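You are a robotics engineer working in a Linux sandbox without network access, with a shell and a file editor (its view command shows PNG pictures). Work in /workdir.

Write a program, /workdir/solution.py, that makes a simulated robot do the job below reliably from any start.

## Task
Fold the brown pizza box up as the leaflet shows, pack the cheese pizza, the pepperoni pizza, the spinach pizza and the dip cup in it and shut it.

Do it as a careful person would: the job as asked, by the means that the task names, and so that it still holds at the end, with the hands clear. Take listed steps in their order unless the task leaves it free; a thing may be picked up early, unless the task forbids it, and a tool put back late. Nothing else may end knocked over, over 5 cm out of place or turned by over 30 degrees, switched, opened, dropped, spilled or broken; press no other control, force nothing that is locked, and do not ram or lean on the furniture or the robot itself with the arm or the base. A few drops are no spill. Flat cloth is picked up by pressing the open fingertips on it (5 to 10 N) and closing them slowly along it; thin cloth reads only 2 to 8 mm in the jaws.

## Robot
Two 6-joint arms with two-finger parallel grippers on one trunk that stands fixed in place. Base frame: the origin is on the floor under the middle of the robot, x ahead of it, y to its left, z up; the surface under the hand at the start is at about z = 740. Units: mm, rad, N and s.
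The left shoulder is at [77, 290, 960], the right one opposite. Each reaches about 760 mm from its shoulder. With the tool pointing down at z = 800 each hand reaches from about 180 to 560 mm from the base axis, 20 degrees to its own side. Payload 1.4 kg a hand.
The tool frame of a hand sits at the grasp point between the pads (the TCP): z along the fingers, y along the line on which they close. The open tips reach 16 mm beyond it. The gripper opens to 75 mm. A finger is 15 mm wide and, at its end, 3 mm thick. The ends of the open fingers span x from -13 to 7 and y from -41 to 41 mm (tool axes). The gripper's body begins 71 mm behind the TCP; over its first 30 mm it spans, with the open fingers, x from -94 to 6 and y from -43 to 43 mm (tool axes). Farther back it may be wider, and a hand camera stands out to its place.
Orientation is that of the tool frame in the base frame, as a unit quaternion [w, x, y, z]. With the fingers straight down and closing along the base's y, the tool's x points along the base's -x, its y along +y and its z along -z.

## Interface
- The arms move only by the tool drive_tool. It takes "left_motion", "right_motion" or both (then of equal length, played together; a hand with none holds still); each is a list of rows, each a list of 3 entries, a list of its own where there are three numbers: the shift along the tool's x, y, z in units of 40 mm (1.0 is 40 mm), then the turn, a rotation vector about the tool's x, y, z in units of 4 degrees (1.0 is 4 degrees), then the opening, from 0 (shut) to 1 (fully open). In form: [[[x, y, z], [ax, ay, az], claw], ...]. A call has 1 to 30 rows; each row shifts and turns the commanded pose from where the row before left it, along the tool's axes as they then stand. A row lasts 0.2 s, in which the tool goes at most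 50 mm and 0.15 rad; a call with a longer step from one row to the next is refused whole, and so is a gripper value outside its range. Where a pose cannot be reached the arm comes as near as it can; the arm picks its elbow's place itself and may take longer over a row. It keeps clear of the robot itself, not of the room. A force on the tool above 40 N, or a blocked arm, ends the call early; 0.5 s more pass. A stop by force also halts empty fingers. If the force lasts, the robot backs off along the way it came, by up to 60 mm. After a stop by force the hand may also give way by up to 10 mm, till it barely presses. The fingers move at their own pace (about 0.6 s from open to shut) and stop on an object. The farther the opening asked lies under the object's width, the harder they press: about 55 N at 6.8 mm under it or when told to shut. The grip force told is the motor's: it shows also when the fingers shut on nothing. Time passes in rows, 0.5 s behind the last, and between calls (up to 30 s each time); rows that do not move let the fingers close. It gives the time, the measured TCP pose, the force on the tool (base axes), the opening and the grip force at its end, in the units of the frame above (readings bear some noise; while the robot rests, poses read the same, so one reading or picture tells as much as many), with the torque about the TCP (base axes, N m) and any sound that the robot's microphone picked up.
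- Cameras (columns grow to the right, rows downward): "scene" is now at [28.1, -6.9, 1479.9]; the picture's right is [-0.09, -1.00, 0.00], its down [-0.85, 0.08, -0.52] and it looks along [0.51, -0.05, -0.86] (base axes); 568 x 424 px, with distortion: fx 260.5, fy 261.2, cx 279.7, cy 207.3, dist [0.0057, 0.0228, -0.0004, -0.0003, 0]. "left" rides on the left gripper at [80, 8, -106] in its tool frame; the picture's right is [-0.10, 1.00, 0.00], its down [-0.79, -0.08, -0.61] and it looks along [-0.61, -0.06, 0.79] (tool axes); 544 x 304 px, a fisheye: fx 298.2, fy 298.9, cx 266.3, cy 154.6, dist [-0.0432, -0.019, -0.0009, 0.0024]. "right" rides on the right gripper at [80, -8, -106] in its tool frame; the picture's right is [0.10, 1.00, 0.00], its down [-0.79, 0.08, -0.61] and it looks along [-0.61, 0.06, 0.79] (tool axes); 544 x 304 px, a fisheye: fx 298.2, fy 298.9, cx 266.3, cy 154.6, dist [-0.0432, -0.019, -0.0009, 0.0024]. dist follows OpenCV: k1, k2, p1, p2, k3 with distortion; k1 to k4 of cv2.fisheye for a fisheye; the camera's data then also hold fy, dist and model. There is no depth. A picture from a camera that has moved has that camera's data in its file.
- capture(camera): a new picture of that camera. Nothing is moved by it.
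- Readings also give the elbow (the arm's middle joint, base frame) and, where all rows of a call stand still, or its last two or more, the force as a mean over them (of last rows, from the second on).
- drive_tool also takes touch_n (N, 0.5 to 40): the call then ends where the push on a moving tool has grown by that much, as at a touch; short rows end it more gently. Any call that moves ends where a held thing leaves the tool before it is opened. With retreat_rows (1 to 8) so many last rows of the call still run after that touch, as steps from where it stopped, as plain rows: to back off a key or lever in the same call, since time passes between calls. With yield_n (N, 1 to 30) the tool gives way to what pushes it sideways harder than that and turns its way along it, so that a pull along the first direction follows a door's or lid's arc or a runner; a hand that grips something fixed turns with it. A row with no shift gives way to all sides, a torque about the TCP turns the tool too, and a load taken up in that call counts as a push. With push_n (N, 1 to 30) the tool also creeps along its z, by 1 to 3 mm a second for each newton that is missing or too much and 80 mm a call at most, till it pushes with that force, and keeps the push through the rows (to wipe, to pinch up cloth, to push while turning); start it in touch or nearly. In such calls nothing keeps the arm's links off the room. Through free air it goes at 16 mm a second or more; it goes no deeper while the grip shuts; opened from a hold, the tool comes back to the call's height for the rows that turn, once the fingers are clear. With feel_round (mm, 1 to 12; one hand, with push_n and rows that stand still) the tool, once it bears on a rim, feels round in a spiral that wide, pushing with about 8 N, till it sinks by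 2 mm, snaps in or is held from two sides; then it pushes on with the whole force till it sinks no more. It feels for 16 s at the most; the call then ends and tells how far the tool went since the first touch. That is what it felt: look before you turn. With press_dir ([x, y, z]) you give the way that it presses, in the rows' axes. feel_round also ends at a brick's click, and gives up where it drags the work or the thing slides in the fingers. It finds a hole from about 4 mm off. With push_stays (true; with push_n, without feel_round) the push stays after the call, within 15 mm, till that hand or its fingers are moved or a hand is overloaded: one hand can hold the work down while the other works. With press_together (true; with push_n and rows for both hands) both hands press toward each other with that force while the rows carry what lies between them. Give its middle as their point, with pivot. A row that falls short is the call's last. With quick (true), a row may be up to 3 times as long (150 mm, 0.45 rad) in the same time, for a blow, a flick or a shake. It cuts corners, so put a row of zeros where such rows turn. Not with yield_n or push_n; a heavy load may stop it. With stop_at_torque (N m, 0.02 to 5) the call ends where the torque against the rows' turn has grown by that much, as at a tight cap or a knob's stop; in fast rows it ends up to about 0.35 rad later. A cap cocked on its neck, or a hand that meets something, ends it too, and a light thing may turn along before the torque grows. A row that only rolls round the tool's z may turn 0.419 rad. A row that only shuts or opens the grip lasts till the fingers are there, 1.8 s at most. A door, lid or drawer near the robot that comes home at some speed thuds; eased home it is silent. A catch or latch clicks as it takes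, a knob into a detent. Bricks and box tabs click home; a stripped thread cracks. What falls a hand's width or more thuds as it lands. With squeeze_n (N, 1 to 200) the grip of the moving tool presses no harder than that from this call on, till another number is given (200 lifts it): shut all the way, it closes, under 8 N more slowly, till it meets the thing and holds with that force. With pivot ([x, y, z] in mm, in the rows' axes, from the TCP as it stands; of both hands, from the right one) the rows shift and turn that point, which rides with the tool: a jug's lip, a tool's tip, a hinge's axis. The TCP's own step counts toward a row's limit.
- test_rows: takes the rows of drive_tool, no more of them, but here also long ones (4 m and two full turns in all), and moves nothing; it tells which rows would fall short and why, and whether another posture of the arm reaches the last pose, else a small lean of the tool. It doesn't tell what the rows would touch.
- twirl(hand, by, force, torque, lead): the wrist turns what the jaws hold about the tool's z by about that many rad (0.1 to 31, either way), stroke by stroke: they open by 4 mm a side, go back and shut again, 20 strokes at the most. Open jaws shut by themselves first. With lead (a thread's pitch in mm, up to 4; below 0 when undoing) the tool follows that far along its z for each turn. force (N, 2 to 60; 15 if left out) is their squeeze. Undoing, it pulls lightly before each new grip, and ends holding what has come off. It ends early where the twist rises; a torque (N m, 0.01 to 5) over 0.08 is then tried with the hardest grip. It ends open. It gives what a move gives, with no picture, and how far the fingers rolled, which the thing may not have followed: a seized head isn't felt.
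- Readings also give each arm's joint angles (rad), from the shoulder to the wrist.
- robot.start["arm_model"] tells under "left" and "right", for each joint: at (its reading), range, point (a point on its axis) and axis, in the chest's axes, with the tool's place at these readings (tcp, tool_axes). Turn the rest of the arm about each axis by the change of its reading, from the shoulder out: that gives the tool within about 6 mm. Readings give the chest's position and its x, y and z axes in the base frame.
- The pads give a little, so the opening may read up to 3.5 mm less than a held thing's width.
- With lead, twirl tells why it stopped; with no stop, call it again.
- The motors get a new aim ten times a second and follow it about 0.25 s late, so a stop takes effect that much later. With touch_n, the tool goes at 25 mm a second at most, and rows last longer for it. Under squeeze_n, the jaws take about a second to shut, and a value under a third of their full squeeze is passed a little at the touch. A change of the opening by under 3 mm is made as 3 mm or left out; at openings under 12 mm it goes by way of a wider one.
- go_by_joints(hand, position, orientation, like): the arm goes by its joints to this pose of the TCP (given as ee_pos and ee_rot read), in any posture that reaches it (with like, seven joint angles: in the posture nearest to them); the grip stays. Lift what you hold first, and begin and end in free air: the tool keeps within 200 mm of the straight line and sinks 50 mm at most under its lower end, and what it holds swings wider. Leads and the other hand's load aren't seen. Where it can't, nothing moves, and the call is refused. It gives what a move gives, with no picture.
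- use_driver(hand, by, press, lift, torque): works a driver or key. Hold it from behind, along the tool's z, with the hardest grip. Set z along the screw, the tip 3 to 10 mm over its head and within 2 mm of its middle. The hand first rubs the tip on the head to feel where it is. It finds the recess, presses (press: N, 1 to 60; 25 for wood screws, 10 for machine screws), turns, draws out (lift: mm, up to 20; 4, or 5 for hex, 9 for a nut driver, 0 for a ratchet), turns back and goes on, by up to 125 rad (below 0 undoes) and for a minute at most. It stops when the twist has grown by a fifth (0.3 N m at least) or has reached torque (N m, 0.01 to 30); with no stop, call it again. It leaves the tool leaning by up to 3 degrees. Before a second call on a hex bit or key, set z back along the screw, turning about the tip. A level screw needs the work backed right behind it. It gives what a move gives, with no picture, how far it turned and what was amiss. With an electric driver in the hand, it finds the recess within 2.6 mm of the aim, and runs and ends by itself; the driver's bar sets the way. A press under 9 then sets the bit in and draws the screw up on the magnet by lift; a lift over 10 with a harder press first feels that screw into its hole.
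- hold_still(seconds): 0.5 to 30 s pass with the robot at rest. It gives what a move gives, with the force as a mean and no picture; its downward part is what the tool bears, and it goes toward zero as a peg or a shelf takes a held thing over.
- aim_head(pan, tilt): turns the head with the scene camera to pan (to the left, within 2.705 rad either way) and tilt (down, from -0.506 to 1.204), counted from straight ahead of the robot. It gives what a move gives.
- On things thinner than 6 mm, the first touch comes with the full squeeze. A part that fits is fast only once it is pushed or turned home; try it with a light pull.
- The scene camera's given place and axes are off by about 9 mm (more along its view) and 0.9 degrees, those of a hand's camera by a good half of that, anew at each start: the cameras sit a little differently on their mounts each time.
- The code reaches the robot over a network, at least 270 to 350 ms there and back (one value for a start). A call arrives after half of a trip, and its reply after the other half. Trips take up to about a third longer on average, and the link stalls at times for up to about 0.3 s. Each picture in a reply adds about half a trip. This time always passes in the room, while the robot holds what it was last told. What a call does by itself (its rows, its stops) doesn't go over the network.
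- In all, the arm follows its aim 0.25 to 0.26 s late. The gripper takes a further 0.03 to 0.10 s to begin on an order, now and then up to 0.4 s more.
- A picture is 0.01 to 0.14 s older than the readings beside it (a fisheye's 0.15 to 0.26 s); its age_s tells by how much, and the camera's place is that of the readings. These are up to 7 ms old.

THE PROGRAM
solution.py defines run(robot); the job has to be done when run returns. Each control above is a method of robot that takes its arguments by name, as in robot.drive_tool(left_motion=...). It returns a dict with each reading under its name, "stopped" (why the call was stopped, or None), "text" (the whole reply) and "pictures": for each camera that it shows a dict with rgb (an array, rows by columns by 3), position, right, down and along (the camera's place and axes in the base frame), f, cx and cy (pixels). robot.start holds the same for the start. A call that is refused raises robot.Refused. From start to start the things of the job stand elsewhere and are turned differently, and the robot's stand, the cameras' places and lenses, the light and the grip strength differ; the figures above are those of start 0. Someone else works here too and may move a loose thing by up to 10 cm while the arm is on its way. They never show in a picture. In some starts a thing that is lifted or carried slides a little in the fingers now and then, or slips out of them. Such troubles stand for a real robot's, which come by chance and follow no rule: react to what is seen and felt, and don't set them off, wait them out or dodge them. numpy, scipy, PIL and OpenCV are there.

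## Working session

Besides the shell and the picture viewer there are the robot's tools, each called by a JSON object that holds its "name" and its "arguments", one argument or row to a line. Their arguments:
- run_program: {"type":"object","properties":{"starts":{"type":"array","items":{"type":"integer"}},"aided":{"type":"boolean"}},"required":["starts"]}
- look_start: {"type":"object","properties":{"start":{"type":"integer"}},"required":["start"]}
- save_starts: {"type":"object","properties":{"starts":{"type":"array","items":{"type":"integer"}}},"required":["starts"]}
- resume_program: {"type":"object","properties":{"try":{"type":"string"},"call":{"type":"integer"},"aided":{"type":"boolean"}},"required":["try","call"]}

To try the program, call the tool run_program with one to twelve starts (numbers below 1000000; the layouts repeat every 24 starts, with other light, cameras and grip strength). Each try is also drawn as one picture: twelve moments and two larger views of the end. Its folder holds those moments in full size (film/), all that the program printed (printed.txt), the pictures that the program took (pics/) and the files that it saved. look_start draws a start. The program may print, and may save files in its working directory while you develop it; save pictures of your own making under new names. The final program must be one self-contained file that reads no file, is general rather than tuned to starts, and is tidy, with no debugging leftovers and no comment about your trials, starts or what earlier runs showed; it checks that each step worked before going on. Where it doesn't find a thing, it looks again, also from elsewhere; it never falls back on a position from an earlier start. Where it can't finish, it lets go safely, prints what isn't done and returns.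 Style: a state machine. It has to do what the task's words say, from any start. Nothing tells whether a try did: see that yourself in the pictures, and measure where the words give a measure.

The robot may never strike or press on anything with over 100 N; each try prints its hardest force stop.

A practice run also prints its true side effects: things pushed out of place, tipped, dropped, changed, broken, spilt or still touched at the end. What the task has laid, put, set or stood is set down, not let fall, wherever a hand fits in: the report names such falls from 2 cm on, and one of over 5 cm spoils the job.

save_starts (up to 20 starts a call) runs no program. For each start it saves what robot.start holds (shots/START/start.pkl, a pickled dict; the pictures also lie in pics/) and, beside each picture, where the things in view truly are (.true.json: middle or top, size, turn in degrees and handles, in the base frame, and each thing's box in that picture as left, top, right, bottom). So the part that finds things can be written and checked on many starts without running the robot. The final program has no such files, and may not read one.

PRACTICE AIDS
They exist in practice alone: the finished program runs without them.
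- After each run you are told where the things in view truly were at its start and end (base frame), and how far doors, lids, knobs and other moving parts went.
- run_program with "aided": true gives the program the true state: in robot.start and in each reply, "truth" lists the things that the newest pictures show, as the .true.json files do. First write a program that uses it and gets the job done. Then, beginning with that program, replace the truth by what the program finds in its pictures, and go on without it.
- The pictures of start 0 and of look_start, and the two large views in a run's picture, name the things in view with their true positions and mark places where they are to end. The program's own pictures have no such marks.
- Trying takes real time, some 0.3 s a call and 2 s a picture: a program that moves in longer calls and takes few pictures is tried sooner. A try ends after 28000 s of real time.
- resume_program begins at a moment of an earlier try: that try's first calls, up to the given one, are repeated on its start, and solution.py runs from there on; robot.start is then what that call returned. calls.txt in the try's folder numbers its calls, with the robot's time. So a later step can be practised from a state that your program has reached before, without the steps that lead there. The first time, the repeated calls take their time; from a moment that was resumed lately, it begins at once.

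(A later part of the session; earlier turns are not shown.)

View /tmp/m.png

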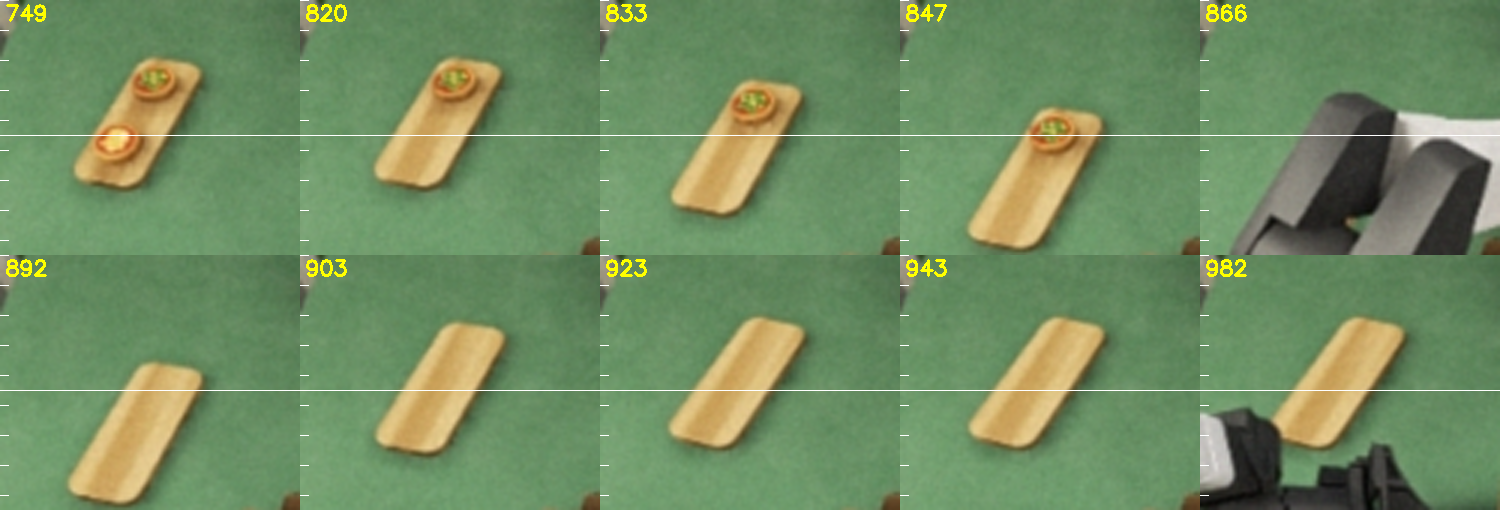

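```bash
cd /workdir && dev/clean.sh && diff clean_106.py solution.py
```

```text
undefined []
unused ['run'] []
2257 lines; >140: 0  >150: 0 max 140
593,597c593,599
<     def board_under(self, box, edge, foot):
<         """Points of the top of the board on which a thing stands, well inside its rim."""
<         things = self.things(box, edge, 9)
<         _, parts = cv2.connectedComponents(things)
<         inside = (parts == parts[tuple(self.cells(foot).round().astype(int))]) & (cv2.erode(things, np.ones((11, 11))) > 0)
---
>     def board_near(self, box, edge, point, reach):
>         """Points of the top of the nearest board within that reach of a point, well inside its rim."""
>         things = cv2.morphologyEx(self.things(box, edge, 2), cv2.MORPH_CLOSE, np.ones((9, 9))) * (self.GRID[..., 0] < self.leaflet(box))
>         _, parts, sizes, _ = cv2.connectedComponentsWithStats(cv2.erode(things, np.ones((11, 11))))
>         inside = (parts > 0) & (sizes[parts, cv2.CC_STAT_AREA] > 60)
>         distances = np.where(inside, norm(self.GRID - point), np.inf)
>         inside &= (parts == parts.flat[distances.argmin()]) & (distances.min() < reach)
1758,1760c1760,1767
<     def slide(self, hand, aim, by):
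<         """Presses on a board at the aim and slides it so far. Gives the arguments that undo this."""
<         self.press(hand, aim, 8)
---
>     def slide(self, hand, spots, best, by):
>         """Presses on a board, at one of these spots near the best place, and slides it so far."""
>         outward = by * (by @ (best - hand.arm.base) > 0)
>         costs = norm(spots - best) / 10 + np.where(cdist(spots, list(self.feet.values())).min(1) < 45, np.inf, 0)
>         _, aim = self.stances(hand, spots + outward, costs, self.obstacles(), limit=15)
>         if aim is None:
>             raise Trouble('no place to press on the board')
>         self.press(hand, aim.shifted(-outward), 8)
1764,1772d1770
<         return hand, aim.shifted(by), -by
< 
<     def pull(self, hand, foot, spots, by):
<         """Draws a board so far, by one of these spots in line with the thing at that place."""
<         costs = norm(spots - foot - 100 * unit(by)) / 10 + np.where(cdist(spots, list(self.feet.values())).min(1) < 45, np.inf, 0)
<         _, aim = self.stances(hand, spots, costs, self.obstacles(), limit=15)
<         if aim is None:
<             raise Trouble('no place to press on the board')
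<         return self.slide(hand, aim, by)
1859c1857
<         self.fold, self.farther, self.places, self.pulls = None, Counter(), [], []
---
>         self.fold, self.farther, self.places, self.homes = None, Counter(), [], []
2025,2026c2023,2024
<         elif self.pulls and self.tries['put_board_back', len(self.pulls)] < 2:
<             state, what = 'put_board_back', len(self.pulls)
---
>         elif self.homes:
>             state, what = 'put_board_back', len(self.homes)
2175c2173
<         elif failures and self.is_by_board(rig.feet[self.thing]):
---
>         elif failures and self.is_at_edge(rig.feet[self.thing]):
2186c2184
<     def is_by_board(self, foot):
---
>     def is_at_edge(self, foot):
2188,2189c2186
<         spots = Plan(view).board_under(self.rig.box, self.rig.table_edge, foot)
<         return .3 < table_round(view, foot, 45) < .9 and (norm(spots - foot) > 45).any()
---
>         return .3 < table_round(view, foot, 45) < .9 and len(Plan(view).board_near(self.rig.box, self.rig.table_edge, foot, 60))
2191,2193c2188,2190
<     def board(self):
<         """The hand nearest to the thing to be packed, that thing's foot, and spots on the board that it touches."""
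<         rig, foot = self.rig, self.rig.feet[self.thing]
---
>     def board(self, point, reach):
>         """The hand nearest to a point, and spots all over the board within that reach of it."""
>         rig = self.rig
2196,2199c2193,2203
<         spots = Plan(rig.view()).board_under(rig.box, rig.table_edge, foot)
<         if not (norm(spots - foot) > 45).any():
<             raise Trouble(f'the {self.thing.name} cannot be taken where it lies')
<         return min(rig.hands, key=lambda hand: norm(foot - hand.arm.base)), foot, spots
---
>         spots = Plan(rig.view()).board_near(rig.box, rig.table_edge, point, reach)
>         if not len(spots):
>             raise Trouble('the board is not found')
>         return min(rig.hands, key=lambda hand: norm(point - hand.arm.base)), spots
> 
>     def draw_board(self, hand, spots, by):
>         """Draws a board so far, in line with the thing to be packed, and notes where it lay at first."""
>         if all(norm(spots.mean(0) - home) > 250 for home in self.homes):
>             self.homes.append(spots.mean(0))
>         self.rig.slide(hand, spots, self.rig.feet[self.thing] + 100 * unit(by), by)
>         return 'inspect'
2203c2207
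<         hand, foot, spots = self.board()
---
>         hand, spots = self.board(foot := self.rig.feet[self.thing], 45)
2207,2208c2211
<         self.pulls.append(self.rig.pull(hand, foot, spots, 70 * unit(toward)))
<         return 'inspect'
---
>         return self.draw_board(hand, spots, 70 * unit(toward))
2212c2215
<         hand, foot, spots = self.board()
---
>         hand, spots = self.board(foot := self.rig.feet[self.thing], 60)
2214,2215c2217
<         self.pulls.append(self.rig.pull(hand, foot, spots, 35 * unit(away)))
<         return 'inspect'
---
>         return self.draw_board(hand, spots, 35 * unit(away))
2218,2220c2220,2230
<         self.rig.slide(*self.pulls[-1])
<         self.pulls.pop()
<         return 'inspect'
---
>         """Slides a board toward where it lay at first, till it is seen there or has had its tries."""
>         if self.rig.failures < 8:
>             hand, spots = self.board(self.homes[-1], 220)
>             off = self.homes[-1] - spots.mean(0)
>             if norm(off) > 18:
>                 self.rig.slide(hand, spots, spots.mean(0), off * min(.85, 60 / norm(off)))
>                 return 'inspect'
>         else:
>             print('Not done: a board is not back in its place.')
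>         self.homes.pop()
>         return 'choose'
```

{"name": "run_program", "arguments": {
  "starts": [9612,9613,9614,9615,9616,9617,9618,9619,9620,9621,9622,9623]
}}

```text
start 9612: the program ran to its end; ended at 2359 s after 790 calls; force stops 0; side effects: none; picture: runs/108_start9612/film.png
truly, at the start (base frame, mm): brown pizza box middle [496.0, 67.0, 741.0], turned 29.0 degrees; cheese pizza middle [571.0, 489.0, 760.0], turned 71.0 degrees; brown pizza box inside top [496.0, 69.0, 743.0], turned 29.0 degrees; pepperoni pizza middle [508.0, -423.0, 760.0], turned 3.0 degrees; spinach pizza middle [476.0, 521.0, 760.0], turned 151.0 degrees; dip cup middle [569.0, -343.0, 762.0], turned -37.0 degrees; brown pizza box left lid wing middle [289.0, 227.0, 741.0], turned to 0.0 degrees (shut 90.0, open 0.0); brown pizza box lid middle [383.0, 275.0, 741.0], turned to 0.0 degrees (shut 90.0, open 0.0); brown pizza box left back ear middle [338.0, 117.0, 741.0], turned to 0.0 degrees (shut 90.0, open 0.0); brown pizza box back wall middle [439.0, 173.0, 741.0], turned to -0.0 degrees (shut 90.0, open 0.0); serving board middle [539.0, -383.0, 746.0], turned -37.0 degrees; brown pizza box lid flap middle [330.0, 372.0, 741.0], turned to 0.0 degrees (shut 90.0, open 0.0); brown pizza box right lid wing middle [475.0, 328.0, 741.0], turned to 0.0 degrees (shut 90.0, open 0.0); brown pizza box right back ear middle [540.0, 228.0, 741.0], turned to 0.0 degrees (shut 90.0, open 0.0); brown pizza box left side middle [395.0, 12.0, 741.0], turned to 0.0 degrees (shut 90.0, open 0.0); brown pizza box right side middle [598.0, 122.0, 741.0], turned to 0.0 degrees (shut 90.0, open 0.0)
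truly, at the end (base frame, mm): brown pizza box middle [397.0, -92.0, 741.0], turned 2.0 degrees; cheese pizza middle [438.0, -49.0, 751.0], turned 85.0 degrees; brown pizza box inside top [397.0, -91.0, 743.0], turned 2.0 degrees; pepperoni pizza middle [359.0, -135.0, 751.0], turned 60.0 degrees; spinach pizza middle [353.0, -51.0, 751.0], turned 119.0 degrees; dip cup middle [441.0, -131.0, 753.0], turned -35.0 degrees; serving board middle [523.0, 505.0, 746.0], turned 71.0 degrees; serving board middle [539.0, -383.0, 746.0], turned -37.0 degrees; brown pizza box wall top middle [400.0, -186.0, 789.0], turned to 92.5 degrees (shut 90.0, open 0.0); brown pizza box front wall middle [400.0, -189.0, 766.0], turned to 89.4 degrees (shut 90.0, open 0.0); brown pizza box inner wall middle [400.0, -182.0, 766.0], turned to 86.7 degrees (shut 90.0, open 0.0); brown pizza box lid flap middle [400.0, -178.0, 769.0], turned to 86.8 degrees (shut 90.0, open 0.0)
truly, parts that move: brown pizza box left lid wing turns from 90 (shut) to 0 (open) degrees: 0 at the start, 0 to 159.2 on the way, 94.8 at the end; brown pizza box lid turns from 90 (shut) to 0 (open) degrees: 0 at the start, -2.1 to 92.9 on the way, 92.9 at the end; brown pizza box left back ear turns from 90 (shut) to 0 (open) degrees: 0 at the start, -54.5 to 150.9 on the way, 89.4 at the end; brown pizza box back wall turns from 90 (shut) to 0 (open) degrees: -0 at the start, -2.2 to 90.6 on the way, 87.4 at the end; brown pizza box lid flap turns from 90 (shut) to 0 (open) degrees: 0 at the start, 0 to 109 on the way, 86.8 at the end; brown pizza box right lid wing turns from 90 (shut) to 0 (open) degrees: 0 at the start, 0 to 152.8 on the way, 91.1 at the end; brown pizza box right back ear turns from 90 (shut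) to 0 (open) degrees: 0 at the start, -41.1 to 151.5 on the way, 89.4 at the end; brown pizza box left side turns from 90 (shut) to 0 (open) degrees: 0 at the start, 0 to 153.4 on the way, 89.5 at the end
The box is folded, packed and shut.

start 9613: the program ran to its end; ended at 2298 s after 723 calls; force stops 0; side effects: none; picture: runs/108_start9613/film.png
truly, at the start (base frame, mm): brown pizza box middle [415.0, -120.0, 741.0], turned 16.0 degrees; cheese pizza middle [473.0, 366.0, 760.0], turned 41.0 degrees; brown pizza box inside top [414.0, -118.0, 743.0], turned 16.0 degrees; pepperoni pizza middle [462.0, -565.0, 760.0], turned 25.0 degrees; spinach pizza middle [407.0, 441.0, 760.0], turned 121.0 degrees; dip cup middle [488.0, -468.0, 762.0], turned -15.0 degrees; brown pizza box left front ear middle [337.0, -270.0, 741.0], turned to -0.0 degrees (shut 90.0, open 0.0); serving board middle [440.0, 404.0, 746.0], turned 41.0 degrees; brown pizza box front wall middle [448.0, -236.0, 741.0], turned to -0.0 degrees (shut 90.0, open 0.0); brown pizza box wall top middle [455.0, -263.0, 741.0], turned to -0.0 degrees (shut 90.0, open 0.0); brown pizza box inner wall middle [463.0, -288.0, 741.0], turned to 0.0 degrees (shut 90.0, open 0.0); brown pizza box left side middle [304.0, -152.0, 741.0], turned to 0.0 degrees (shut 90.0, open 0.0); brown pizza box right front ear middle [559.0, -206.0, 741.0], turned to -0.0 degrees (shut 90.0, open 0.0); brown pizza box left back ear middle [271.0, -36.0, 741.0], turned to 0.0 degrees (shut 90.0, open 0.0); brown pizza box right side middle [526.0, -88.0, 741.0], turned to 0.0 degrees (shut 90.0, open 0.0); brown pizza box back wall middle [381.0, -4.0, 741.0], turned to -0.0 degrees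 (shut 90.0, open 0.0)
truly, at the end (base frame, mm): brown pizza box middle [420.0, -113.0, 741.0], turned 0.0 degrees; cheese pizza middle [377.0, -71.0, 751.0], turned -1.0 degrees; brown pizza box inside top [420.0, -111.0, 743.0], turned 0.0 degrees; pepperoni pizza middle [382.0, -153.0, 751.0], turned 130.0 degrees; spinach pizza middle [464.0, -70.0, 751.0], turned 103.0 degrees; dip cup middle [464.0, -153.0, 753.0], turned 29.0 degrees; serving board middle [475.0, -517.0, 746.0], turned -15.0 degrees; serving board middle [440.0, 404.0, 746.0], turned 41.0 degrees; brown pizza box wall top middle [421.0, -206.0, 789.0], turned to 94.5 degrees (shut 90.0, open 0.0); brown pizza box front wall middle [421.0, -210.0, 766.0], turned to 89.4 degrees (shut 90.0, open 0.0); brown pizza box inner wall middle [421.0, -203.0, 765.0], turned to 84.7 degrees (shut 90.0, open 0.0); brown pizza box lid flap middle [421.0, -198.0, 763.0], turned to 85.1 degrees (shut 90.0, open 0.0)
truly, parts that move: brown pizza box left front ear turns from 90 (shut) to 0 (open) degrees: -0 at the start, -13.4 to 147.3 on the way, 89.6 at the end; brown pizza box front wall turns from 90 (shut) to 0 (open) degrees: -0 at the start, -0 to 90.8 on the way, 89.4 at the end; brown pizza box wall top turns from 90 (shut) to 0 (open) degrees: -0 at the start, -0 to 98.6 on the way, 94.5 at the end; brown pizza box inner wall turns from 90 (shut) to 0 (open) degrees: 0 at the start, 0 to 110 on the way, 84.7 at the end; brown pizza box left side turns from 90 (shut) to 0 (open) degrees: 0 at the start, 0 to 146.8 on the way, 89.7 at the end; brown pizza box right front ear turns from 90 (shut) to 0 (open) degrees: -0 at the start, -63.7 to 154.2 on the way, 89.6 at the end; brown pizza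 box left back ear turns from 90 (shut) to 0 (open) degrees: 0 at the start, -28.3 to 147.1 on the way, 89.4 at the end; brown pizza box right side turns from 90 (shut) to 0 (open) degrees: 0 at the start, 0 to 156.2 on the way, 89.8 at the end
make_fold: the finger has slipped off the card
The box is folded, packed and shut.

start 9614: the program ran to its end; ended at 2341 s after 764 calls; force stops 0; side effects: none; picture: runs/108_start9614/film.png
truly, at the start (base frame, mm): brown pizza box middle [489.0, 6.0, 741.0], turned 20.0 degrees; cheese pizza middle [615.0, 368.0, 760.0], turned -171.0 degrees; brown pizza box inside top [488.0, 7.0, 743.0], turned 20.0 degrees; pepperoni pizza middle [544.0, -515.0, 760.0], turned 111.0 degrees; spinach pizza middle [631.0, 269.0, 760.0], turned -91.0 degrees; dip cup middle [449.0, -483.0, 762.0], turned 71.0 degrees; brown pizza box lid flap middle [370.0, 332.0, 741.0], turned to 0.0 degrees (shut 90.0, open 0.0); serving board middle [496.0, -499.0, 746.0], turned 71.0 degrees; brown pizza box lid middle [408.0, 228.0, 741.0], turned to 0.0 degrees (shut 90.0, open 0.0); brown pizza box right lid wing middle [506.0, 267.0, 741.0], turned to 0.0 degrees (shut 90.0, open 0.0); brown pizza box left lid wing middle [307.0, 194.0, 741.0], turned to 0.0 degrees (shut 90.0, open 0.0); serving board middle [623.0, 318.0, 746.0], turned -171.0 degrees; brown pizza box back wall middle [447.0, 119.0, 741.0], turned to -0.0 degrees (shut 90.0, open 0.0); brown pizza box right back ear middle [556.0, 158.0, 741.0], turned to 0.0 degrees (shut 90.0, open 0.0)
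truly, at the end (base frame, mm): brown pizza box middle [394.0, -89.0, 741.0], turned -1.0 degrees; cheese pizza middle [438.0, -47.0, 751.0], turned -176.0 degrees; pepperoni pizza middle [353.0, -126.0, 751.0], turned -178.0 degrees; spinach pizza middle [355.0, -47.0, 751.0], turned -124.0 degrees; serving board middle [496.0, -499.0, 746.0], turned 71.0 degrees; brown pizza box wall top middle [392.0, -183.0, 789.0], turned to 94.0 degrees (shut 90.0, open 0.0); brown pizza box front wall middle [392.0, -186.0, 766.0], turned to 89.4 degrees (shut 90.0, open 0.0); brown pizza box inner wall middle [392.0, -179.0, 765.0], turned to 85.1 degrees (shut 90.0, open 0.0); brown pizza box lid flap middle [392.0, -175.0, 766.0], turned to 86.1 degrees (shut 90.0, open 0.0); serving board middle [623.0, 318.0, 746.0], turned -171.0 degrees
truly, parts that move: brown pizza box lid flap turns from 90 (shut) to 0 (open) degrees: 0 at the start, 0 to 107.5 on the way, 86.1 at the end; brown pizza box lid turns from 90 (shut) to 0 (open) degrees: 0 at the start, -1.3 to 93.6 on the way, 93.6 at the end; brown pizza box right lid wing turns from 90 (shut) to 0 (open) degrees: 0 at the start, 0 to 160.5 on the way, 95.9 at the end; brown pizza box left lid wing turns from 90 (shut) to 0 (open) degrees: 0 at the start, 0 to 159.6 on the way, 95.3 at the end; brown pizza box back wall turns from 90 (shut) to 0 (open) degrees: -0 at the start, -0.1 to 90.6 on the way, 87.5 at the end; brown pizza box right back ear turns from 90 (shut) to 0 (open) degrees: 0 at the start, -72.2 to 141.6 on the way, 89.4 at the end; brown pizza box right side turns from 90 (shut) to 0 (open) degrees: 0 at the start, 0 to 158.8 on the way, 90 at the end; brown pizza box left back ear turns from 90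 (shut) to 0 (open) degrees: 0 at the start, -55.6 to 148.7 on the way, 89.4 at the end
The box is folded, packed and shut.

start 9615: the program ran to its end; ended at 2314 s after 749 calls; force stops 0; side effects: none; picture: runs/108_start9615/film.png
truly, at the start (base frame, mm): brown pizza box middle [383.0, -132.0, 741.0], turned 19.0 degrees; cheese pizza middle [348.0, 320.0, 760.0], turned -67.0 degrees; brown pizza box inside top [382.0, -131.0, 743.0], turned 19.0 degrees; pepperoni pizza middle [419.0, -471.0, 760.0], turned -163.0 degrees; spinach pizza middle [440.0, 360.0, 760.0], turned 13.0 degrees; dip cup middle [380.0, -564.0, 762.0], turned 157.0 degrees; serving board middle [394.0, 340.0, 746.0], turned -67.0 degrees; brown pizza box left front ear middle [314.0, -286.0, 741.0], turned to -0.0 degrees (shut 90.0, open 0.0); brown pizza box left side middle [274.0, -171.0, 741.0], turned to 0.0 degrees (shut 90.0, open 0.0); brown pizza box front wall middle [423.0, -246.0, 741.0], turned to -0.0 degrees (shut 90.0, open 0.0); brown pizza box wall top middle [432.0, -272.0, 741.0], turned to -0.0 degrees (shut 90.0, open 0.0); brown pizza box inner wall middle [441.0, -297.0, 741.0], turned to 0.0 degrees (shut 90.0, open 0.0); brown pizza box left back ear middle [234.0, -57.0, 741.0], turned to 0.0 degrees (shut 90.0, open 0.0); brown pizza box lid flap middle [268.0, 195.0, 741.0], turned to 0.0 degrees (shut 90.0, open 0.0); brown pizza box right front ear middle [532.0, -209.0, 741.0], turned to -0.0 degrees (shut 90.0, open 0.0); brown pizza box back wall middle [343.0, -18.0, 741.0], turned to -0.0 degrees (shut 90.0, open 0.0)
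truly, at the end (base frame, mm): brown pizza box middle [407.0, -150.0, 741.0], turned -1.0 degrees; cheese pizza middle [364.0, -108.0, 751.0], turned -111.0 degrees; brown pizza box inside top [407.0, -148.0, 743.0], turned -1.0 degrees; spinach pizza middle [447.0, -110.0, 751.0], turned 3.0 degrees; dip cup middle [448.0, -192.0, 753.0], turned -133.0 degrees; serving board middle [400.0, -518.0, 746.0], turned 157.0 degrees; serving board middle [394.0, 340.0, 746.0], turned -67.0 degrees; brown pizza box wall top middle [406.0, -244.0, 789.0], turned to 92.0 degrees (shut 90.0, open 0.0); brown pizza box front wall middle [406.0, -247.0, 766.0], turned to 89.4 degrees (shut 90.0, open 0.0); brown pizza box inner wall middle [406.0, -240.0, 766.0], turned to 87.2 degrees (shut 90.0, open 0.0); brown pizza box lid flap middle [406.0, -235.0, 764.0], turned to 85.2 degrees (shut 90.0, open 0.0); brown pizza box right front ear middle [468.0, -244.0, 765.0], turned to 89.6 degrees (shut 90.0, open 0.0); brown pizza box left side middle [315.0, -149.0, 766.0], turned to 89.6 degrees (shut 90.0, open 0.0); brown pizza box left lid wing middle [322.0, -145.0, 768.0], turned to 96.4 degrees (shut 90.0, open 0.0)
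truly, parts that move: brown pizza box left front ear turns from 90 (shut) to 0 (open) degrees: -0 at the start, -49.4 to 150.4 on the way, 89.6 at the end; brown pizza box left side turns from 90 (shut) to 0 (open) degrees: 0 at the start, 0 to 152 on the way, 89.6 at the end; brown pizza box front wall turns from 90 (shut) to 0 (open) degrees: -0 at the start, -0 to 90.6 on the way, 89.4 at the end; brown pizza box wall top turns from 90 (shut) to 0 (open) degrees: -0 at the start, -0 to 98.3 on the way, 92 at the end; brown pizza box inner wall turns from 90 (shut) to 0 (open) degrees: 0 at the start, 0 to 110.6 on the way, 87.2 at the end; brown pizza box left back ear turns from 90 (shut) to 0 (open) degrees: 0 at the start, -49.3 to 150.2 on the way, 89.4 at the end; brown pizza box lid flap turns from 90 (shut) to 0 (open) degrees: 0 at the start, 0 to 106.4 on the way, 85.2 at the end; brown pizza box right front ear turns from 90 (shut) to 0 (open) degrees: -0 at the start, -70.4 to 150.1 on the way, 89.6 at the end
The box is folded, packed and shut.

start 9616: the program ran to its end; ended at 2136 s after 705 calls; force stops 0; side effects: none; picture: runs/108_start9616/film.png
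truly, at the start (base frame, mm): brown pizza box middle [499.0, -128.0, 741.0], turned -18.0 degrees; cheese pizza middle [525.0, 417.0, 760.0], turned 48.0 degrees; brown pizza box inside top [500.0, -127.0, 743.0], turned -18.0 degrees; pepperoni pizza middle [681.0, -421.0, 760.0], turned 112.0 degrees; spinach pizza middle [450.0, 483.0, 760.0], turned 128.0 degrees; dip cup middle [586.0, -391.0, 762.0], turned 72.0 degrees; serving board middle [487.0, 450.0, 746.0], turned 48.0 degrees; brown pizza box inner wall middle [444.0, -294.0, 741.0], turned to 0.0 degrees (shut 90.0, open 0.0); brown pizza box wall top middle [452.0, -269.0, 741.0], turned to -0.0 degrees (shut 90.0, open 0.0); brown pizza box front wall middle [461.0, -243.0, 741.0], turned to -0.0 degrees (shut 90.0, open 0.0); brown pizza box left front ear middle [351.0, -208.0, 741.0], turned to -0.0 degrees (shut 90.0, open 0.0); serving board middle [634.0, -406.0, 746.0], turned 72.0 degrees; brown pizza box right front ear middle [570.0, -281.0, 741.0], turned to -0.0 degrees (shut 90.0, open 0.0)
truly, at the end (base frame, mm): brown pizza box middle [443.0, -93.0, 741.0], turned -1.0 degrees; cheese pizza middle [402.0, -49.0, 751.0], turned 2.0 degrees; brown pizza box inside top [443.0, -91.0, 743.0], turned -1.0 degrees; pepperoni pizza middle [402.0, -133.0, 751.0], turned 106.0 degrees; spinach pizza middle [484.0, -51.0, 751.0], turned 106.0 degrees; dip cup middle [482.0, -133.0, 753.0], turned 104.0 degrees; serving board middle [487.0, 450.0, 746.0], turned 48.0 degrees; serving board middle [634.0, -406.0, 746.0], turned 72.0 degrees; brown pizza box wall top middle [442.0, -186.0, 790.0], turned to 88.4 degrees (shut 90.0, open 0.0); brown pizza box front wall middle [442.0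, -189.0, 766.0], turned to 89.4 degrees (shut 90.0, open 0.0); brown pizza box inner wall middle [442.0, -182.0, 766.0], turned to 90.8 degrees (shut 90.0, open 0.0); brown pizza box lid flap middle [442.0, -178.0, 768.0], turned to 86.6 degrees (shut 90.0, open 0.0)
truly, parts that move: brown pizza box inner wall turns from 90 (shut) to 0 (open) degrees: 0 at the start, 0 to 111.8 on the way, 90.8 at the end; brown pizza box wall top turns from 90 (shut) to 0 (open) degrees: -0 at the start, -0 to 98.3 on the way, 88.4 at the end; brown pizza box front wall turns from 90 (shut) to 0 (open) degrees: -0 at the start, -0 to 90.6 on the way, 89.4 at the end; brown pizza box left front ear turns from 90 (shut) to 0 (open) degrees: -0 at the start, -54.3 to 147.6 on the way, 89.6 at the end; brown pizza box right front ear turns from 90 (shut) to 0 (open) degrees: -0 at the start, -61.5 to 150.2 on the way, 89.6 at the end; brown pizza box lid turns from 90 (shut) to 0 (open) degrees: 0 at the start, -1.3 to 93.1 on the way, 93.1 at the end; brown pizza box lid flap turns from 90 (shut) to 0 (open) degrees: 0 at the start, 0 to 104.7 on the way, 86.6 at the end; brown pizza box left lid wing turns from 90 (shut) to 0 (open) degrees: 0 at the start, -0.4 to 155.7 on the way, 92.7 at the end
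The box is folded, packed and shut.

start 9617: the program ran to its end; ended at 2296 s after 787 calls; force stops 0; side effects: none; picture: runs/108_start9617/film.png
truly, at the start (base frame, mm): brown pizza box middle [476.0, -64.0, 741.0], turned -14.0 degrees; cheese pizza middle [675.0, 439.0, 760.0], turned -103.0 degrees; brown pizza box inside top [476.0, -62.0, 743.0], turned -14.0 degrees; pepperoni pizza middle [669.0, -486.0, 760.0], turned 94.0 degrees; spinach pizza middle [773.0, 417.0, 760.0], turned -23.0 degrees; dip cup middle [588.0, -428.0, 762.0], turned 54.0 degrees; brown pizza box left lid wing middle [431.0, 194.0, 741.0], turned to 0.0 degrees (shut 90.0, open 0.0); brown pizza box inner wall middle [433.0, -234.0, 741.0], turned to 0.0 degrees (shut 90.0, open 0.0); brown pizza box lid flap middle [560.0, 273.0, 741.0], turned to 0.0 degrees (shut 90.0, open 0.0); brown pizza box wall top middle [440.0, -208.0, 741.0], turned to -0.0 degrees (shut 90.0, open 0.0); brown pizza box left front ear middle [334.0, -155.0, 741.0], turned to -0.0 degrees (shut 90.0, open 0.0); brown pizza box front wall middle [446.0, -181.0, 741.0], turned to -0.0 degrees (shut 90.0, open 0.0)
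truly, at the end (base frame, mm): brown pizza box middle [446.0, -89.0, 741.0], turned 0.0 degrees; cheese pizza middle [484.0, -50.0, 751.0], turned 163.0 degrees; pepperoni pizza middle [409.0, -129.0, 751.0], turned 93.0 degrees; spinach pizza middle [398.0, -50.0, 751.0], turned -139.0 degrees; serving board middle [628.0, -457.0, 746.0], turned 54.0 degrees; brown pizza box wall top middle [445.0, -183.0, 789.0], turned to 90.6 degrees (shut 90.0, open 0.0); brown pizza box front wall middle [445.0, -186.0, 766.0], turned to 89.4 degrees (shut 90.0, open 0.0); brown pizza box inner wall middle [445.0, -179.0, 766.0], turned to 88.6 degrees (shut 90.0, open 0.0); brown pizza box lid flap middle [445.0, -175.0, 769.0], turned to 86.7 degrees (shut 90.0, open 0.0)
truly, parts that move: brown pizza box left lid wing turns from 90 (shut) to 0 (open) degrees: 0 at the start, -1.2 to 156.9 on the way, 93.4 at the end; brown pizza box inner wall turns from 90 (shut) to 0 (open) degrees: 0 at the start, 0 to 111.9 on the way, 88.6 at the end; brown pizza box lid flap turns from 90 (shut) to 0 (open) degrees: 0 at the start, 0 to 105.4 on the way, 86.7 at the end; brown pizza box wall top turns from 90 (shut) to 0 (open) degrees: -0 at the start, -0 to 98.3 on the way, 90.6 at the end; brown pizza box left front ear turns from 90 (shut) to 0 (open) degrees: -0 at the start, -55 to 149.9 on the way, 89.6 at the end; brown pizza box front wall turns from 90 (shut) to 0 (open) degrees: -0 at the start, -0.1 to 90.6 on the way, 89.4 at the end; brown pizza box lid turns from 90 (shut) to 0 (open) degrees: 0 at the start, -1.2 to 92.9 on the way, 92.9 at the end; brown pizza box right lid wing turns from 90 (shut) to 0 (open) degrees: 0 at the start, 0 to 150.7 on the way, 89.9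 at the end
The box is folded, packed and shut.

start 9618: the program ran to its end; ended at 2206 s after 733 calls; force stops 0; side effects: none; picture: runs/108_start9618/film.png
truly, at the start (base frame, mm): brown pizza box middle [430.0, -139.0, 741.0], turned 22.0 degrees; cheese pizza middle [414.0, 321.0, 760.0], turned 88.0 degrees; brown pizza box inside top [429.0, -137.0, 743.0], turned 22.0 degrees; pepperoni pizza middle [406.0, -433.0, 760.0], turned -71.0 degrees; spinach pizza middle [314.0, 324.0, 760.0], turned 168.0 degrees; dip cup middle [500.0, -469.0, 762.0], turned -111.0 degrees; brown pizza box lid middle [340.0, 80.0, 741.0], turned to 0.0 degrees (shut 90.0, open 0.0); brown pizza box left side middle [322.0, -182.0, 741.0], turned to 0.0 degrees (shut 90.0, open 0.0); brown pizza box left front ear middle [369.0, -295.0, 741.0], turned to -0.0 degrees (shut 90.0, open 0.0); brown pizza box left lid wing middle [241.0, 43.0, 741.0], turned to 0.0 degrees (shut 90.0, open 0.0); brown pizza box lid flap middle [298.0, 183.0, 741.0], turned to 0.0 degrees (shut 90.0, open 0.0); brown pizza box back wall middle [384.0, -27.0, 741.0], turned to -0.0 degrees (shut 90.0, open 0.0); brown pizza box right lid wing middle [437.0, 123.0, 741.0], turned to 0.0 degrees (shut 90.0, open 0.0); brown pizza box left back ear middle [277.0, -71.0, 741.0], turned to 0.0 degrees (shut 90.0, open 0.0); brown pizza box front wall middle [475.0, -250.0, 741.0], turned to -0.0 degrees (shut 90.0, open 0.0); brown pizza box right back ear middle [491.0, 16.0, 741.0], turned to 0.0 degrees (shut 90.0, open 0.0)
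truly, at the end (base frame, mm): brown pizza box middle [420.0, -153.0, 741.0], turned -1.0 degrees; cheese pizza middle [375.0, -111.0, 751.0], turned 43.0 degrees; brown pizza box inside top [420.0, -152.0, 743.0], turned -1.0 degrees; pepperoni pizza middle [372.0, -194.0, 751.0], turned -21.0 degrees; spinach pizza middle [460.0, -113.0, 751.0], turned 146.0 degrees; serving board middle [453.0, -451.0, 746.0], turned -111.0 degrees; serving board middle [364.0, 323.0, 746.0], turned 88.0 degrees; brown pizza box wall top middle [418.0, -247.0, 790.0], turned to 88.2 degrees (shut 90.0, open 0.0); brown pizza box front wall middle [418.0, -250.0, 766.0], turned to 89.4 degrees (shut 90.0, open 0.0); brown pizza box inner wall middle [418.0, -243.0, 766.0], turned to 90.9 degrees (shut 90.0, open 0.0); brown pizza box lid flap middle [418.0, -239.0, 769.0], turned to 86.7 degrees (shut 90.0, open 0.0)
truly, parts that move: brown pizza box lid turns from 90 (shut) to 0 (open) degrees: 0 at the start, -2.2 to 93 on the way, 93 at the end; brown pizza box left side turns from 90 (shut) to 0 (open) degrees: 0 at the start, 0 to 147.4 on the way, 89.3 at the end; brown pizza box left front ear turns from 90 (shut) to 0 (open) degrees: -0 at the start, -30.9 to 150.1 on the way, 89.6 at the end; brown pizza box left lid wing turns from 90 (shut) to 0 (open) degrees: 0 at the start, 0 to 158.9 on the way, 94.4 at the end; brown pizza box lid flap turns from 90 (shut) to 0 (open) degrees: 0 at the start, 0 to 114.1 on the way, 86.7 at the end; brown pizza box back wall turns from 90 (shut) to 0 (open) degrees: -0 at the start, -0.1 to 90.6 on the way, 87.4 at the end; brown pizza box right lid wing turns from 90 (shut) to 0 (open) degrees: 0 at the start, 0 to 154.6 on the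 way, 92.2 at the end; brown pizza box left back ear turns from 90 (shut) to 0 (open) degrees: 0 at the start, -30.9 to 152.4 on the way, 89.4 at the end
The box is folded, packed and shut.

start 9619: the program ran to its end; ended at 2460 s after 835 calls; force stops 0; side effects: none; picture: runs/108_start9619/film.png
truly, at the start (base frame, mm): brown pizza box middle [525.0, -142.0, 741.0], turned 18.0 degrees; cheese pizza middle [516.0, 361.0, 760.0], turned 122.0 degrees; brown pizza box inside top [525.0, -140.0, 743.0], turned 18.0 degrees; pepperoni pizza middle [553.0, -434.0, 760.0], turned 178.0 degrees; spinach pizza middle [431.0, 308.0, 760.0], turned -158.0 degrees; dip cup middle [486.0, -508.0, 762.0], turned 138.0 degrees; brown pizza box left lid wing middle [350.0, 52.0, 741.0], turned to 0.0 degrees (shut 90.0, open 0.0); brown pizza box left front ear middle [454.0, -294.0, 741.0], turned to -0.0 degrees (shut 90.0, open 0.0); brown pizza box left side middle [415.0, -178.0, 741.0], turned to 0.0 degrees (shut 90.0, open 0.0); brown pizza box lid flap middle [416.0, 188.0, 741.0], turned to 0.0 degrees (shut 90.0, open 0.0); brown pizza box lid middle [451.0, 82.0, 741.0], turned to 0.0 degrees (shut 90.0, open 0.0); brown pizza box left back ear middle [378.0, -64.0, 741.0], turned to 0.0 degrees (shut 90.0, open 0.0); brown pizza box front wall middle [563.0, -257.0, 741.0], turned to -0.0 degrees (shut 90.0, open 0.0); brown pizza box wall top middle [572.0, -283.0, 741.0], turned to -0.0 degrees (shut 90.0, open 0.0); brown pizza box inner wall middle [580.0, -308.0, 741.0], turned to 0.0 degrees (shut 90.0, open 0.0); brown pizza box back wall middle [487.0, -27.0, 741.0], turned to -0.0 degrees (shut 90.0, open 0.0)
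truly, at the end (base frame, mm): brown pizza box middle [448.0, -109.0, 741.0], turned -1.0 degrees; cheese pizza middle [408.0, -66.0, 751.0], turned 79.0 degrees; brown pizza box inside top [448.0, -107.0, 743.0], turned -1.0 degrees; pepperoni pizza middle [410.0, -148.0, 751.0], turned -136.0 degrees; spinach pizza middle [493.0, -70.0, 751.0], turned 122.0 degrees; dip cup middle [491.0, -152.0, 753.0], turned 118.0 degrees; serving board middle [519.0, -471.0, 746.0], turned 138.0 degrees; serving board middle [473.0, 334.0, 746.0], turned 122.0 degrees; brown pizza box wall top middle [446.0, -202.0, 789.0], turned to 94.5 degrees (shut 90.0, open 0.0); brown pizza box front wall middle [446.0, -206.0, 766.0], turned to 89.4 degrees (shut 90.0, open 0.0); brown pizza box inner wall middle [446.0, -199.0, 765.0], turned to 84.7 degrees (shut 90.0, open 0.0); brown pizza box lid flap middle [446.0, -194.0, 763.0], turned to 85.2 degrees (shut 90.0, open 0.0)
truly, parts that move: brown pizza box left lid wing turns from 90 (shut) to 0 (open) degrees: 0 at the start, -0.7 to 154.1 on the way, 91.8 at the end; brown pizza box left front ear turns from 90 (shut) to 0 (open) degrees: -0 at the start, -71.3 to 150.7 on the way, 89.6 at the end; brown pizza box left side turns from 90 (shut) to 0 (open) degrees: 0 at the start, -0.1 to 158.5 on the way, 89.7 at the end; brown pizza box lid flap turns from 90 (shut) to 0 (open) degrees: 0 at the start, 0 to 122.4 on the way, 85.2 at the end; brown pizza box lid turns from 90 (shut) to 0 (open) degrees: 0 at the start, -1.9 to 94.5 on the way, 94.5 at the end; brown pizza box left back ear turns from 90 (shut) to 0 (open) degrees: 0 at the start, -71.3 to 147 on the way, 89.4 at the end; brown pizza box front wall turns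 from 90 (shut) to 0 (open) degrees: -0 at the start, -1.7 to 90.6 on the way, 89.4 at the end; brown pizza box wall top turns from 90 (shut) to 0 (open) degrees: -0 at the start, -0 to 98.2 on the way, 94.5 at the end
make_fold: the finger has slipped off the card
The box is folded, packed and shut.

start 9620: the program ran to its end; ended at 2917 s after 1005 calls; force stops 0; side effects: none; picture: runs/108_start9620/film.png
truly, at the start (base frame, mm): brown pizza box middle [391.0, 47.0, 741.0], turned -150.0 degrees; cheese pizza middle [578.0, 297.0, 760.0], turned -74.0 degrees; brown pizza box inside top [392.0, 46.0, 743.0], turned -150.0 degrees; pepperoni pizza middle [604.0, -421.0, 760.0], turned 154.0 degrees; spinach pizza middle [674.0, 325.0, 760.0], turned 6.0 degrees; dip cup middle [513.0, -462.0, 762.0], turned 114.0 degrees; brown pizza box right back ear middle [350.0, -114.0, 741.0], turned to 0.0 degrees (shut 90.0, open 0.0); brown pizza box right lid wing middle [418.0, -213.0, 741.0], turned to 0.0 degrees (shut 90.0, open 0.0); brown pizza box right side middle [291.0, -10.0, 741.0], turned to 0.0 degrees (shut 90.0, open 0.0); brown pizza box back wall middle [451.0, -58.0, 741.0], turned to -0.0 degrees (shut 90.0, open 0.0); brown pizza box inner wall middle [305.0, 200.0, 741.0], turned to 0.0 degrees (shut 90.0, open 0.0); brown pizza box lid middle [508.0, -158.0, 741.0], turned to 0.0 degrees (shut 90.0, open 0.0); brown pizza box wall top middle [318.0, 176.0, 741.0], turned to -0.0 degrees (shut 90.0, open 0.0); brown pizza box left front ear middle [431.0, 211.0, 741.0], turned to -0.0 degrees (shut 90.0, open 0.0); brown pizza box front wall middle [332.0, 152.0, 741.0], turned to -0.0 degrees (shut 90.0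, open 0.0); brown pizza box right front ear middle [231.0, 97.0, 741.0], turned to -0.0 degrees (shut 90.0, open 0.0)
truly, at the end (base frame, mm): brown pizza box middle [407.0, 73.0, 741.0], turned -178.0 degrees; serving board middle [558.0, -442.0, 746.0], turned 114.0 degrees; brown pizza box wall top middle [404.0, 166.0, 789.0], turned to 93.8 degrees (shut 90.0, open 0.0); brown pizza box front wall middle [403.0, 169.0, 766.0], turned to 89.4 degrees (shut 90.0, open 0.0); brown pizza box inner wall middle [404.0, 162.0, 765.0], turned to 85.3 degrees (shut 90.0, open 0.0); brown pizza box lid flap middle [404.0, 158.0, 769.0], turned to 86.7 degrees (shut 90.0, open 0.0); serving board middle [626.0, 311.0, 746.0], turned -74.0 degrees
truly, parts that move: brown pizza box right back ear turns from 90 (shut) to 0 (open) degrees: 0 at the start, -46.5 to 147.6 on the way, 89.4 at the end; brown pizza box right lid wing turns from 90 (shut) to 0 (open) degrees: 0 at the start, 0 to 171.5 on the way, 102.3 at the end; brown pizza box right side turns from 90 (shut) to 0 (open) degrees: 0 at the start, 0 to 151.1 on the way, 89.7 at the end; brown pizza box back wall turns from 90 (shut) to 0 (open) degrees: -0 at the start, -0.7 to 90.5 on the way, 87.4 at the end; brown pizza box inner wall turns from 90 (shut) to 0 (open) degrees: 0 at the start, 0 to 110.4 on the way, 85.3 at the end; brown pizza box lid turns from 90 (shut) to 0 (open) degrees: 0 at the start, -2.1 to 93 on the way, 93 at the end; brown pizza box wall top turns from 90 (shut) to 0 (open) degrees: -0 at the start, -0 to 98.2 on the way, 93.8 at the end; brown pizza box left front ear turns from 90 (shut) to 0 (open) degrees: -0 at the start, -50.4 to 148.4 on the way, 89.6 at the end
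make_fold: the finger has slipped off the card
make_fold: the finger has slipped off the card
make_fold: the finger has slipped off the card
make_fold: the finger has slipped off the card
make_fold: the finger has slipped off the card
make_fold: the finger has slipped off the card
make_fold: the finger has slipped off the card
pack: a move ended early: stopped in row 5 (right hand): the held thing left the tool; the commanded pose is now the measured one
The box is folded, packed and shut.

start 9621: the program ran to its end; ended at 2285 s after 751 calls; force stops 0; side effects: none; picture: runs/108_start9621/film.png
truly, at the start (base frame, mm): brown pizza box middle [492.0, -14.0, 741.0], turned 167.0 degrees; cheese pizza middle [494.0, 420.0, 760.0], turned 104.0 degrees; brown pizza box inside top [492.0, -16.0, 743.0], turned 167.0 degrees; pepperoni pizza middle [419.0, -482.0, 760.0], turned -36.0 degrees; spinach pizza middle [397.0, 395.0, 760.0], turned -176.0 degrees; dip cup middle [516.0, -458.0, 762.0], turned -76.0 degrees; brown pizza box right lid wing middle [336.0, -224.0, 741.0], turned to 0.0 degrees (shut 90.0, open 0.0); brown pizza box right back ear middle [353.0, -106.0, 741.0], turned to 0.0 degrees (shut 90.0, open 0.0); brown pizza box right front ear middle [407.0, 131.0, 741.0], turned to -0.0 degrees (shut 90.0, open 0.0); brown pizza box lid middle [440.0, -244.0, 741.0], turned to 0.0 degrees (shut 90.0, open 0.0); brown pizza box right side middle [379.0, 12.0, 741.0], turned to 0.0 degrees (shut 90.0, open 0.0); brown pizza box back wall middle [465.0, -132.0, 741.0], turned to -0.0 degrees (shut 90.0, open 0.0); brown pizza box lid flap middle [415.0, -353.0, 741.0], turned to 0.0 degrees (shut 90.0, open 0.0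); brown pizza box left lid wing middle [542.0, -271.0, 741.0], turned to 0.0 degrees (shut 90.0, open 0.0); brown pizza box front wall middle [519.0, 104.0, 741.0], turned to -0.0 degrees (shut 90.0, open 0.0); brown pizza box wall top middle [525.0, 131.0, 741.0], turned to -0.0 degrees (shut 90.0, open 0.0)
truly, at the end (base frame, mm): brown pizza box middle [389.0, 97.0, 741.0], turned -179.0 degrees; serving board middle [467.0, -470.0, 746.0], turned -76.0 degrees; serving board middle [445.0, 407.0, 746.0], turned 104.0 degrees; brown pizza box wall top middle [388.0, 190.0, 789.0], turned to 94.5 degrees (shut 90.0, open 0.0); brown pizza box front wall middle [388.0, 193.0, 766.0], turned to 89.4 degrees (shut 90.0, open 0.0); brown pizza box inner wall middle [388.0, 186.0, 765.0], turned to 84.6 degrees (shut 90.0, open 0.0)
truly, parts that move: brown pizza box right lid wing turns from 90 (shut) to 0 (open) degrees: 0 at the start, 0 to 161.1 on the way, 95.8 at the end; brown pizza box right back ear turns from 90 (shut) to 0 (open) degrees: 0 at the start, -73 to 148 on the way, 89.4 at the end; brown pizza box right front ear turns from 90 (shut) to 0 (open) degrees: -0 at the start, -73 to 148.8 on the way, 89.6 at the end; brown pizza box lid turns from 90 (shut) to 0 (open) degrees: 0 at the start, -1.3 to 93.8 on the way, 93.8 at the end; brown pizza box right side turns from 90 (shut) to 0 (open) degrees: 0 at the start, -0.1 to 159.1 on the way, 89.8 at the end; brown pizza box back wall turns from 90 (shut) to 0 (open) degrees: -0 at the start, -1.3 to 90.6 on the way, 87.5 at the end; brown pizza box lid flap turns from 90 (shut) to 0 (open) degrees: 0 at the start, 0 to 104.8 on the way, 85.9 at the end; brown pizza box left lid wing turns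 from 90 (shut) to 0 (open) degrees: 0 at the start, 0 to 148.2 on the way, 88.3 at the end
The box is folded, packed and shut.

start 9622: the program ran to its end; ended at 2433 s after 803 calls; force stops 0; side effects: none; picture: runs/108_start9622/film.png
truly, at the start (base frame, mm): brown pizza box middle [389.0, -41.0, 741.0], turned -6.0 degrees; cheese pizza middle [390.0, 484.0, 760.0], turned -13.0 degrees; brown pizza box inside top [390.0, -39.0, 743.0], turned -6.0 degrees; pepperoni pizza middle [436.0, -376.0, 760.0], turned -164.0 degrees; spinach pizza middle [413.0, 581.0, 760.0], turned 67.0 degrees; dip cup middle [396.0, -468.0, 762.0], turned 156.0 degrees; serving board middle [416.0, -422.0, 746.0], turned 156.0 degrees; serving board middle [402.0, 532.0, 746.0], turned -13.0 degrees; brown pizza box lid flap middle [424.0, 304.0, 741.0], turned to 0.0 degrees (shut 90.0, open 0.0); brown pizza box inner wall middle [372.0, -215.0, 741.0], turned to 0.0 degrees (shut 90.0, open 0.0); brown pizza box left lid wing middle [308.0, 208.0, 741.0], turned to 0.0 degrees (shut 90.0, open 0.0); brown pizza box wall top middle [375.0, -189.0, 741.0], turned to -0.0 degrees (shut 90.0, open 0.0); brown pizza box front wall middle [377.0, -161.0, 741.0], turned to -0.0 degrees (shut 90.0, open 0.0); brown pizza box lid middle [413.0, 194.0, 741.0], turned to 0.0 degrees (shut 90.0, open 0.0); brown pizza box left front ear middle [262.0, -152.0, 741.0], turned to -0.0 degrees (shut 90.0, open 0.0); brown pizza box right front ear middle [492.0, -174.0, 741.0], turned to -0.0 degrees (shut 90.0, open 0.0)
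truly, at the end (base frame, mm): brown pizza box middle [422.0, -95.0, 741.0], turned 4.0 degrees; serving board middle [402.0, 532.0, 746.0], turned -13.0 degrees; serving board middle [416.0, -422.0, 746.0], turned 156.0 degrees; brown pizza box wall top middle [428.0, -188.0, 789.0], turned to 93.5 degrees (shut 90.0, open 0.0); brown pizza box front wall middle [429.0, -191.0, 766.0], turned to 89.4 degrees (shut 90.0, open 0.0); brown pizza box inner wall middle [428.0, -184.0, 765.0], turned to 85.7 degrees (shut 90.0, open 0.0); brown pizza box lid flap middle [428.0, -180.0, 771.0], turned to 87.1 degrees (shut 90.0, open 0.0)
truly, parts that move: brown pizza box lid flap turns from 90 (shut) to 0 (open) degrees: 0 at the start, 0 to 109.8 on the way, 87.1 at the end; brown pizza box inner wall turns from 90 (shut) to 0 (open) degrees: 0 at the start, 0 to 110.6 on the way, 85.7 at the end; brown pizza box left lid wing turns from 90 (shut) to 0 (open) degrees: 0 at the start, 0 to 157.8 on the way, 93.7 at the end; brown pizza box wall top turns from 90 (shut) to 0 (open) degrees: -0 at the start, -0 to 98.5 on the way, 93.5 at the end; brown pizza box front wall turns from 90 (shut) to 0 (open) degrees: -0 at the start, -1.1 to 90.6 on the way, 89.4 at the end; brown pizza box lid turns from 90 (shut) to 0 (open) degrees: 0 at the start, -1.3 to 92.4 on the way, 92.4 at the end; brown pizza box left front ear turns from 90 (shut) to 0 (open) degrees: -0 at the start, -25.7 to 146.7 on the way, 89.6 at the end; brown pizza box right front ear turns from 90 (shut) to 0 (open) degrees: -0 at the start, -71 to 145.1 on the way, 89.6 at the end
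make_fold: the finger has slipped off the card
The box is folded, packed and shut.

start 9623: the program ran to its end; ended at 2431 s after 807 calls; force stops 0; side effects: none; picture: runs/108_start9623/film.png
truly, at the start (base frame, mm): brown pizza box middle [483.0, -64.0, 741.0], turned 13.0 degrees; cheese pizza middle [473.0, 388.0, 760.0], turned -70.0 degrees; brown pizza box inside top [483.0, -63.0, 743.0], turned 13.0 degrees; pepperoni pizza middle [441.0, -492.0, 760.0], turned -79.0 degrees; spinach pizza middle [567.0, 423.0, 760.0], turned 10.0 degrees; dip cup middle [528.0, -541.0, 762.0], turned -119.0 degrees; serving board middle [520.0, 405.0, 746.0], turned -70.0 degrees; serving board middle [485.0, -516.0, 746.0], turned -119.0 degrees; brown pizza box lid flap middle [405.0, 274.0, 741.0], turned to 0.0 degrees (shut 90.0, open 0.0); brown pizza box lid middle [430.0, 166.0, 741.0], turned to 0.0 degrees (shut 90.0, open 0.0); brown pizza box left lid wing middle [326.0, 145.0, 741.0], turned to 0.0 degrees (shut 90.0, open 0.0); brown pizza box right lid wing middle [532.0, 193.0, 741.0], turned to 0.0 degrees (shut 90.0, open 0.0); brown pizza box left front ear middle [398.0, -210.0, 741.0], turned to -0.0 degrees (shut 90.0, open 0.0); brown pizza box inner wall middle [522.0, -235.0, 741.0], turned to 0.0 degrees (shut 90.0, open 0.0)
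truly, at the end (base frame, mm): brown pizza box middle [400.0, -103.0, 741.0], turned 1.0 degrees; cheese pizza middle [356.0, -59.0, 751.0], turned -118.0 degrees; pepperoni pizza middle [359.0, -141.0, 751.0], turned -13.0 degrees; spinach pizza middle [438.0, -58.0, 751.0], turned -32.0 degrees; serving board middle [485.0, -516.0, 746.0], turned -119.0 degrees; serving board middle [520.0, 405.0, 746.0], turned -70.0 degrees; brown pizza box wall top middle [402.0, -196.0, 789.0], turned to 94.3 degrees (shut 90.0, open 0.0); brown pizza box front wall middle [402.0, -200.0, 766.0], turned to 89.4 degrees (shut 90.0, open 0.0); brown pizza box inner wall middle [402.0, -192.0, 765.0], turned to 84.8 degrees (shut 90.0, open 0.0); brown pizza box lid flap middle [402.0, -188.0, 765.0], turned to 85.6 degrees (shut 90.0, open 0.0)
truly, parts that move: brown pizza box lid flap turns from 90 (shut) to 0 (open) degrees: 0 at the start, 0 to 109.6 on the way, 85.6 at the end; brown pizza box lid turns from 90 (shut) to 0 (open) degrees: 0 at the start, -1.6 to 94 on the way, 94 at the end; brown pizza box left lid wing turns from 90 (shut) to 0 (open) degrees: 0 at the start, 0 to 156.9 on the way, 93.3 at the end; brown pizza box right lid wing turns from 90 (shut) to 0 (open) degrees: 0 at the start, 0 to 158.5 on the way, 94.7 at the end; brown pizza box left front ear turns from 90 (shut) to 0 (open) degrees: -0 at the start, -59.4 to 147.2 on the way, 89.6 at the end; brown pizza box inner wall turns from 90 (shut) to 0 (open) degrees: 0 at the start, 0 to 110.9 on the way, 84.8 at the end; brown pizza box right back ear turns from 90 (shut) to 0 (open) degrees: 0 at the start, -63.5 to 151 on the way, 89.4 at the end; brown pizza box back wall turns from 90 (shut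) to 0 (open) degrees: -0 at the start, -2.1 to 90.5 on the way, 87.5 at the end
make_fold: the finger has slipped off the card
The box is folded, packed and shut.
```

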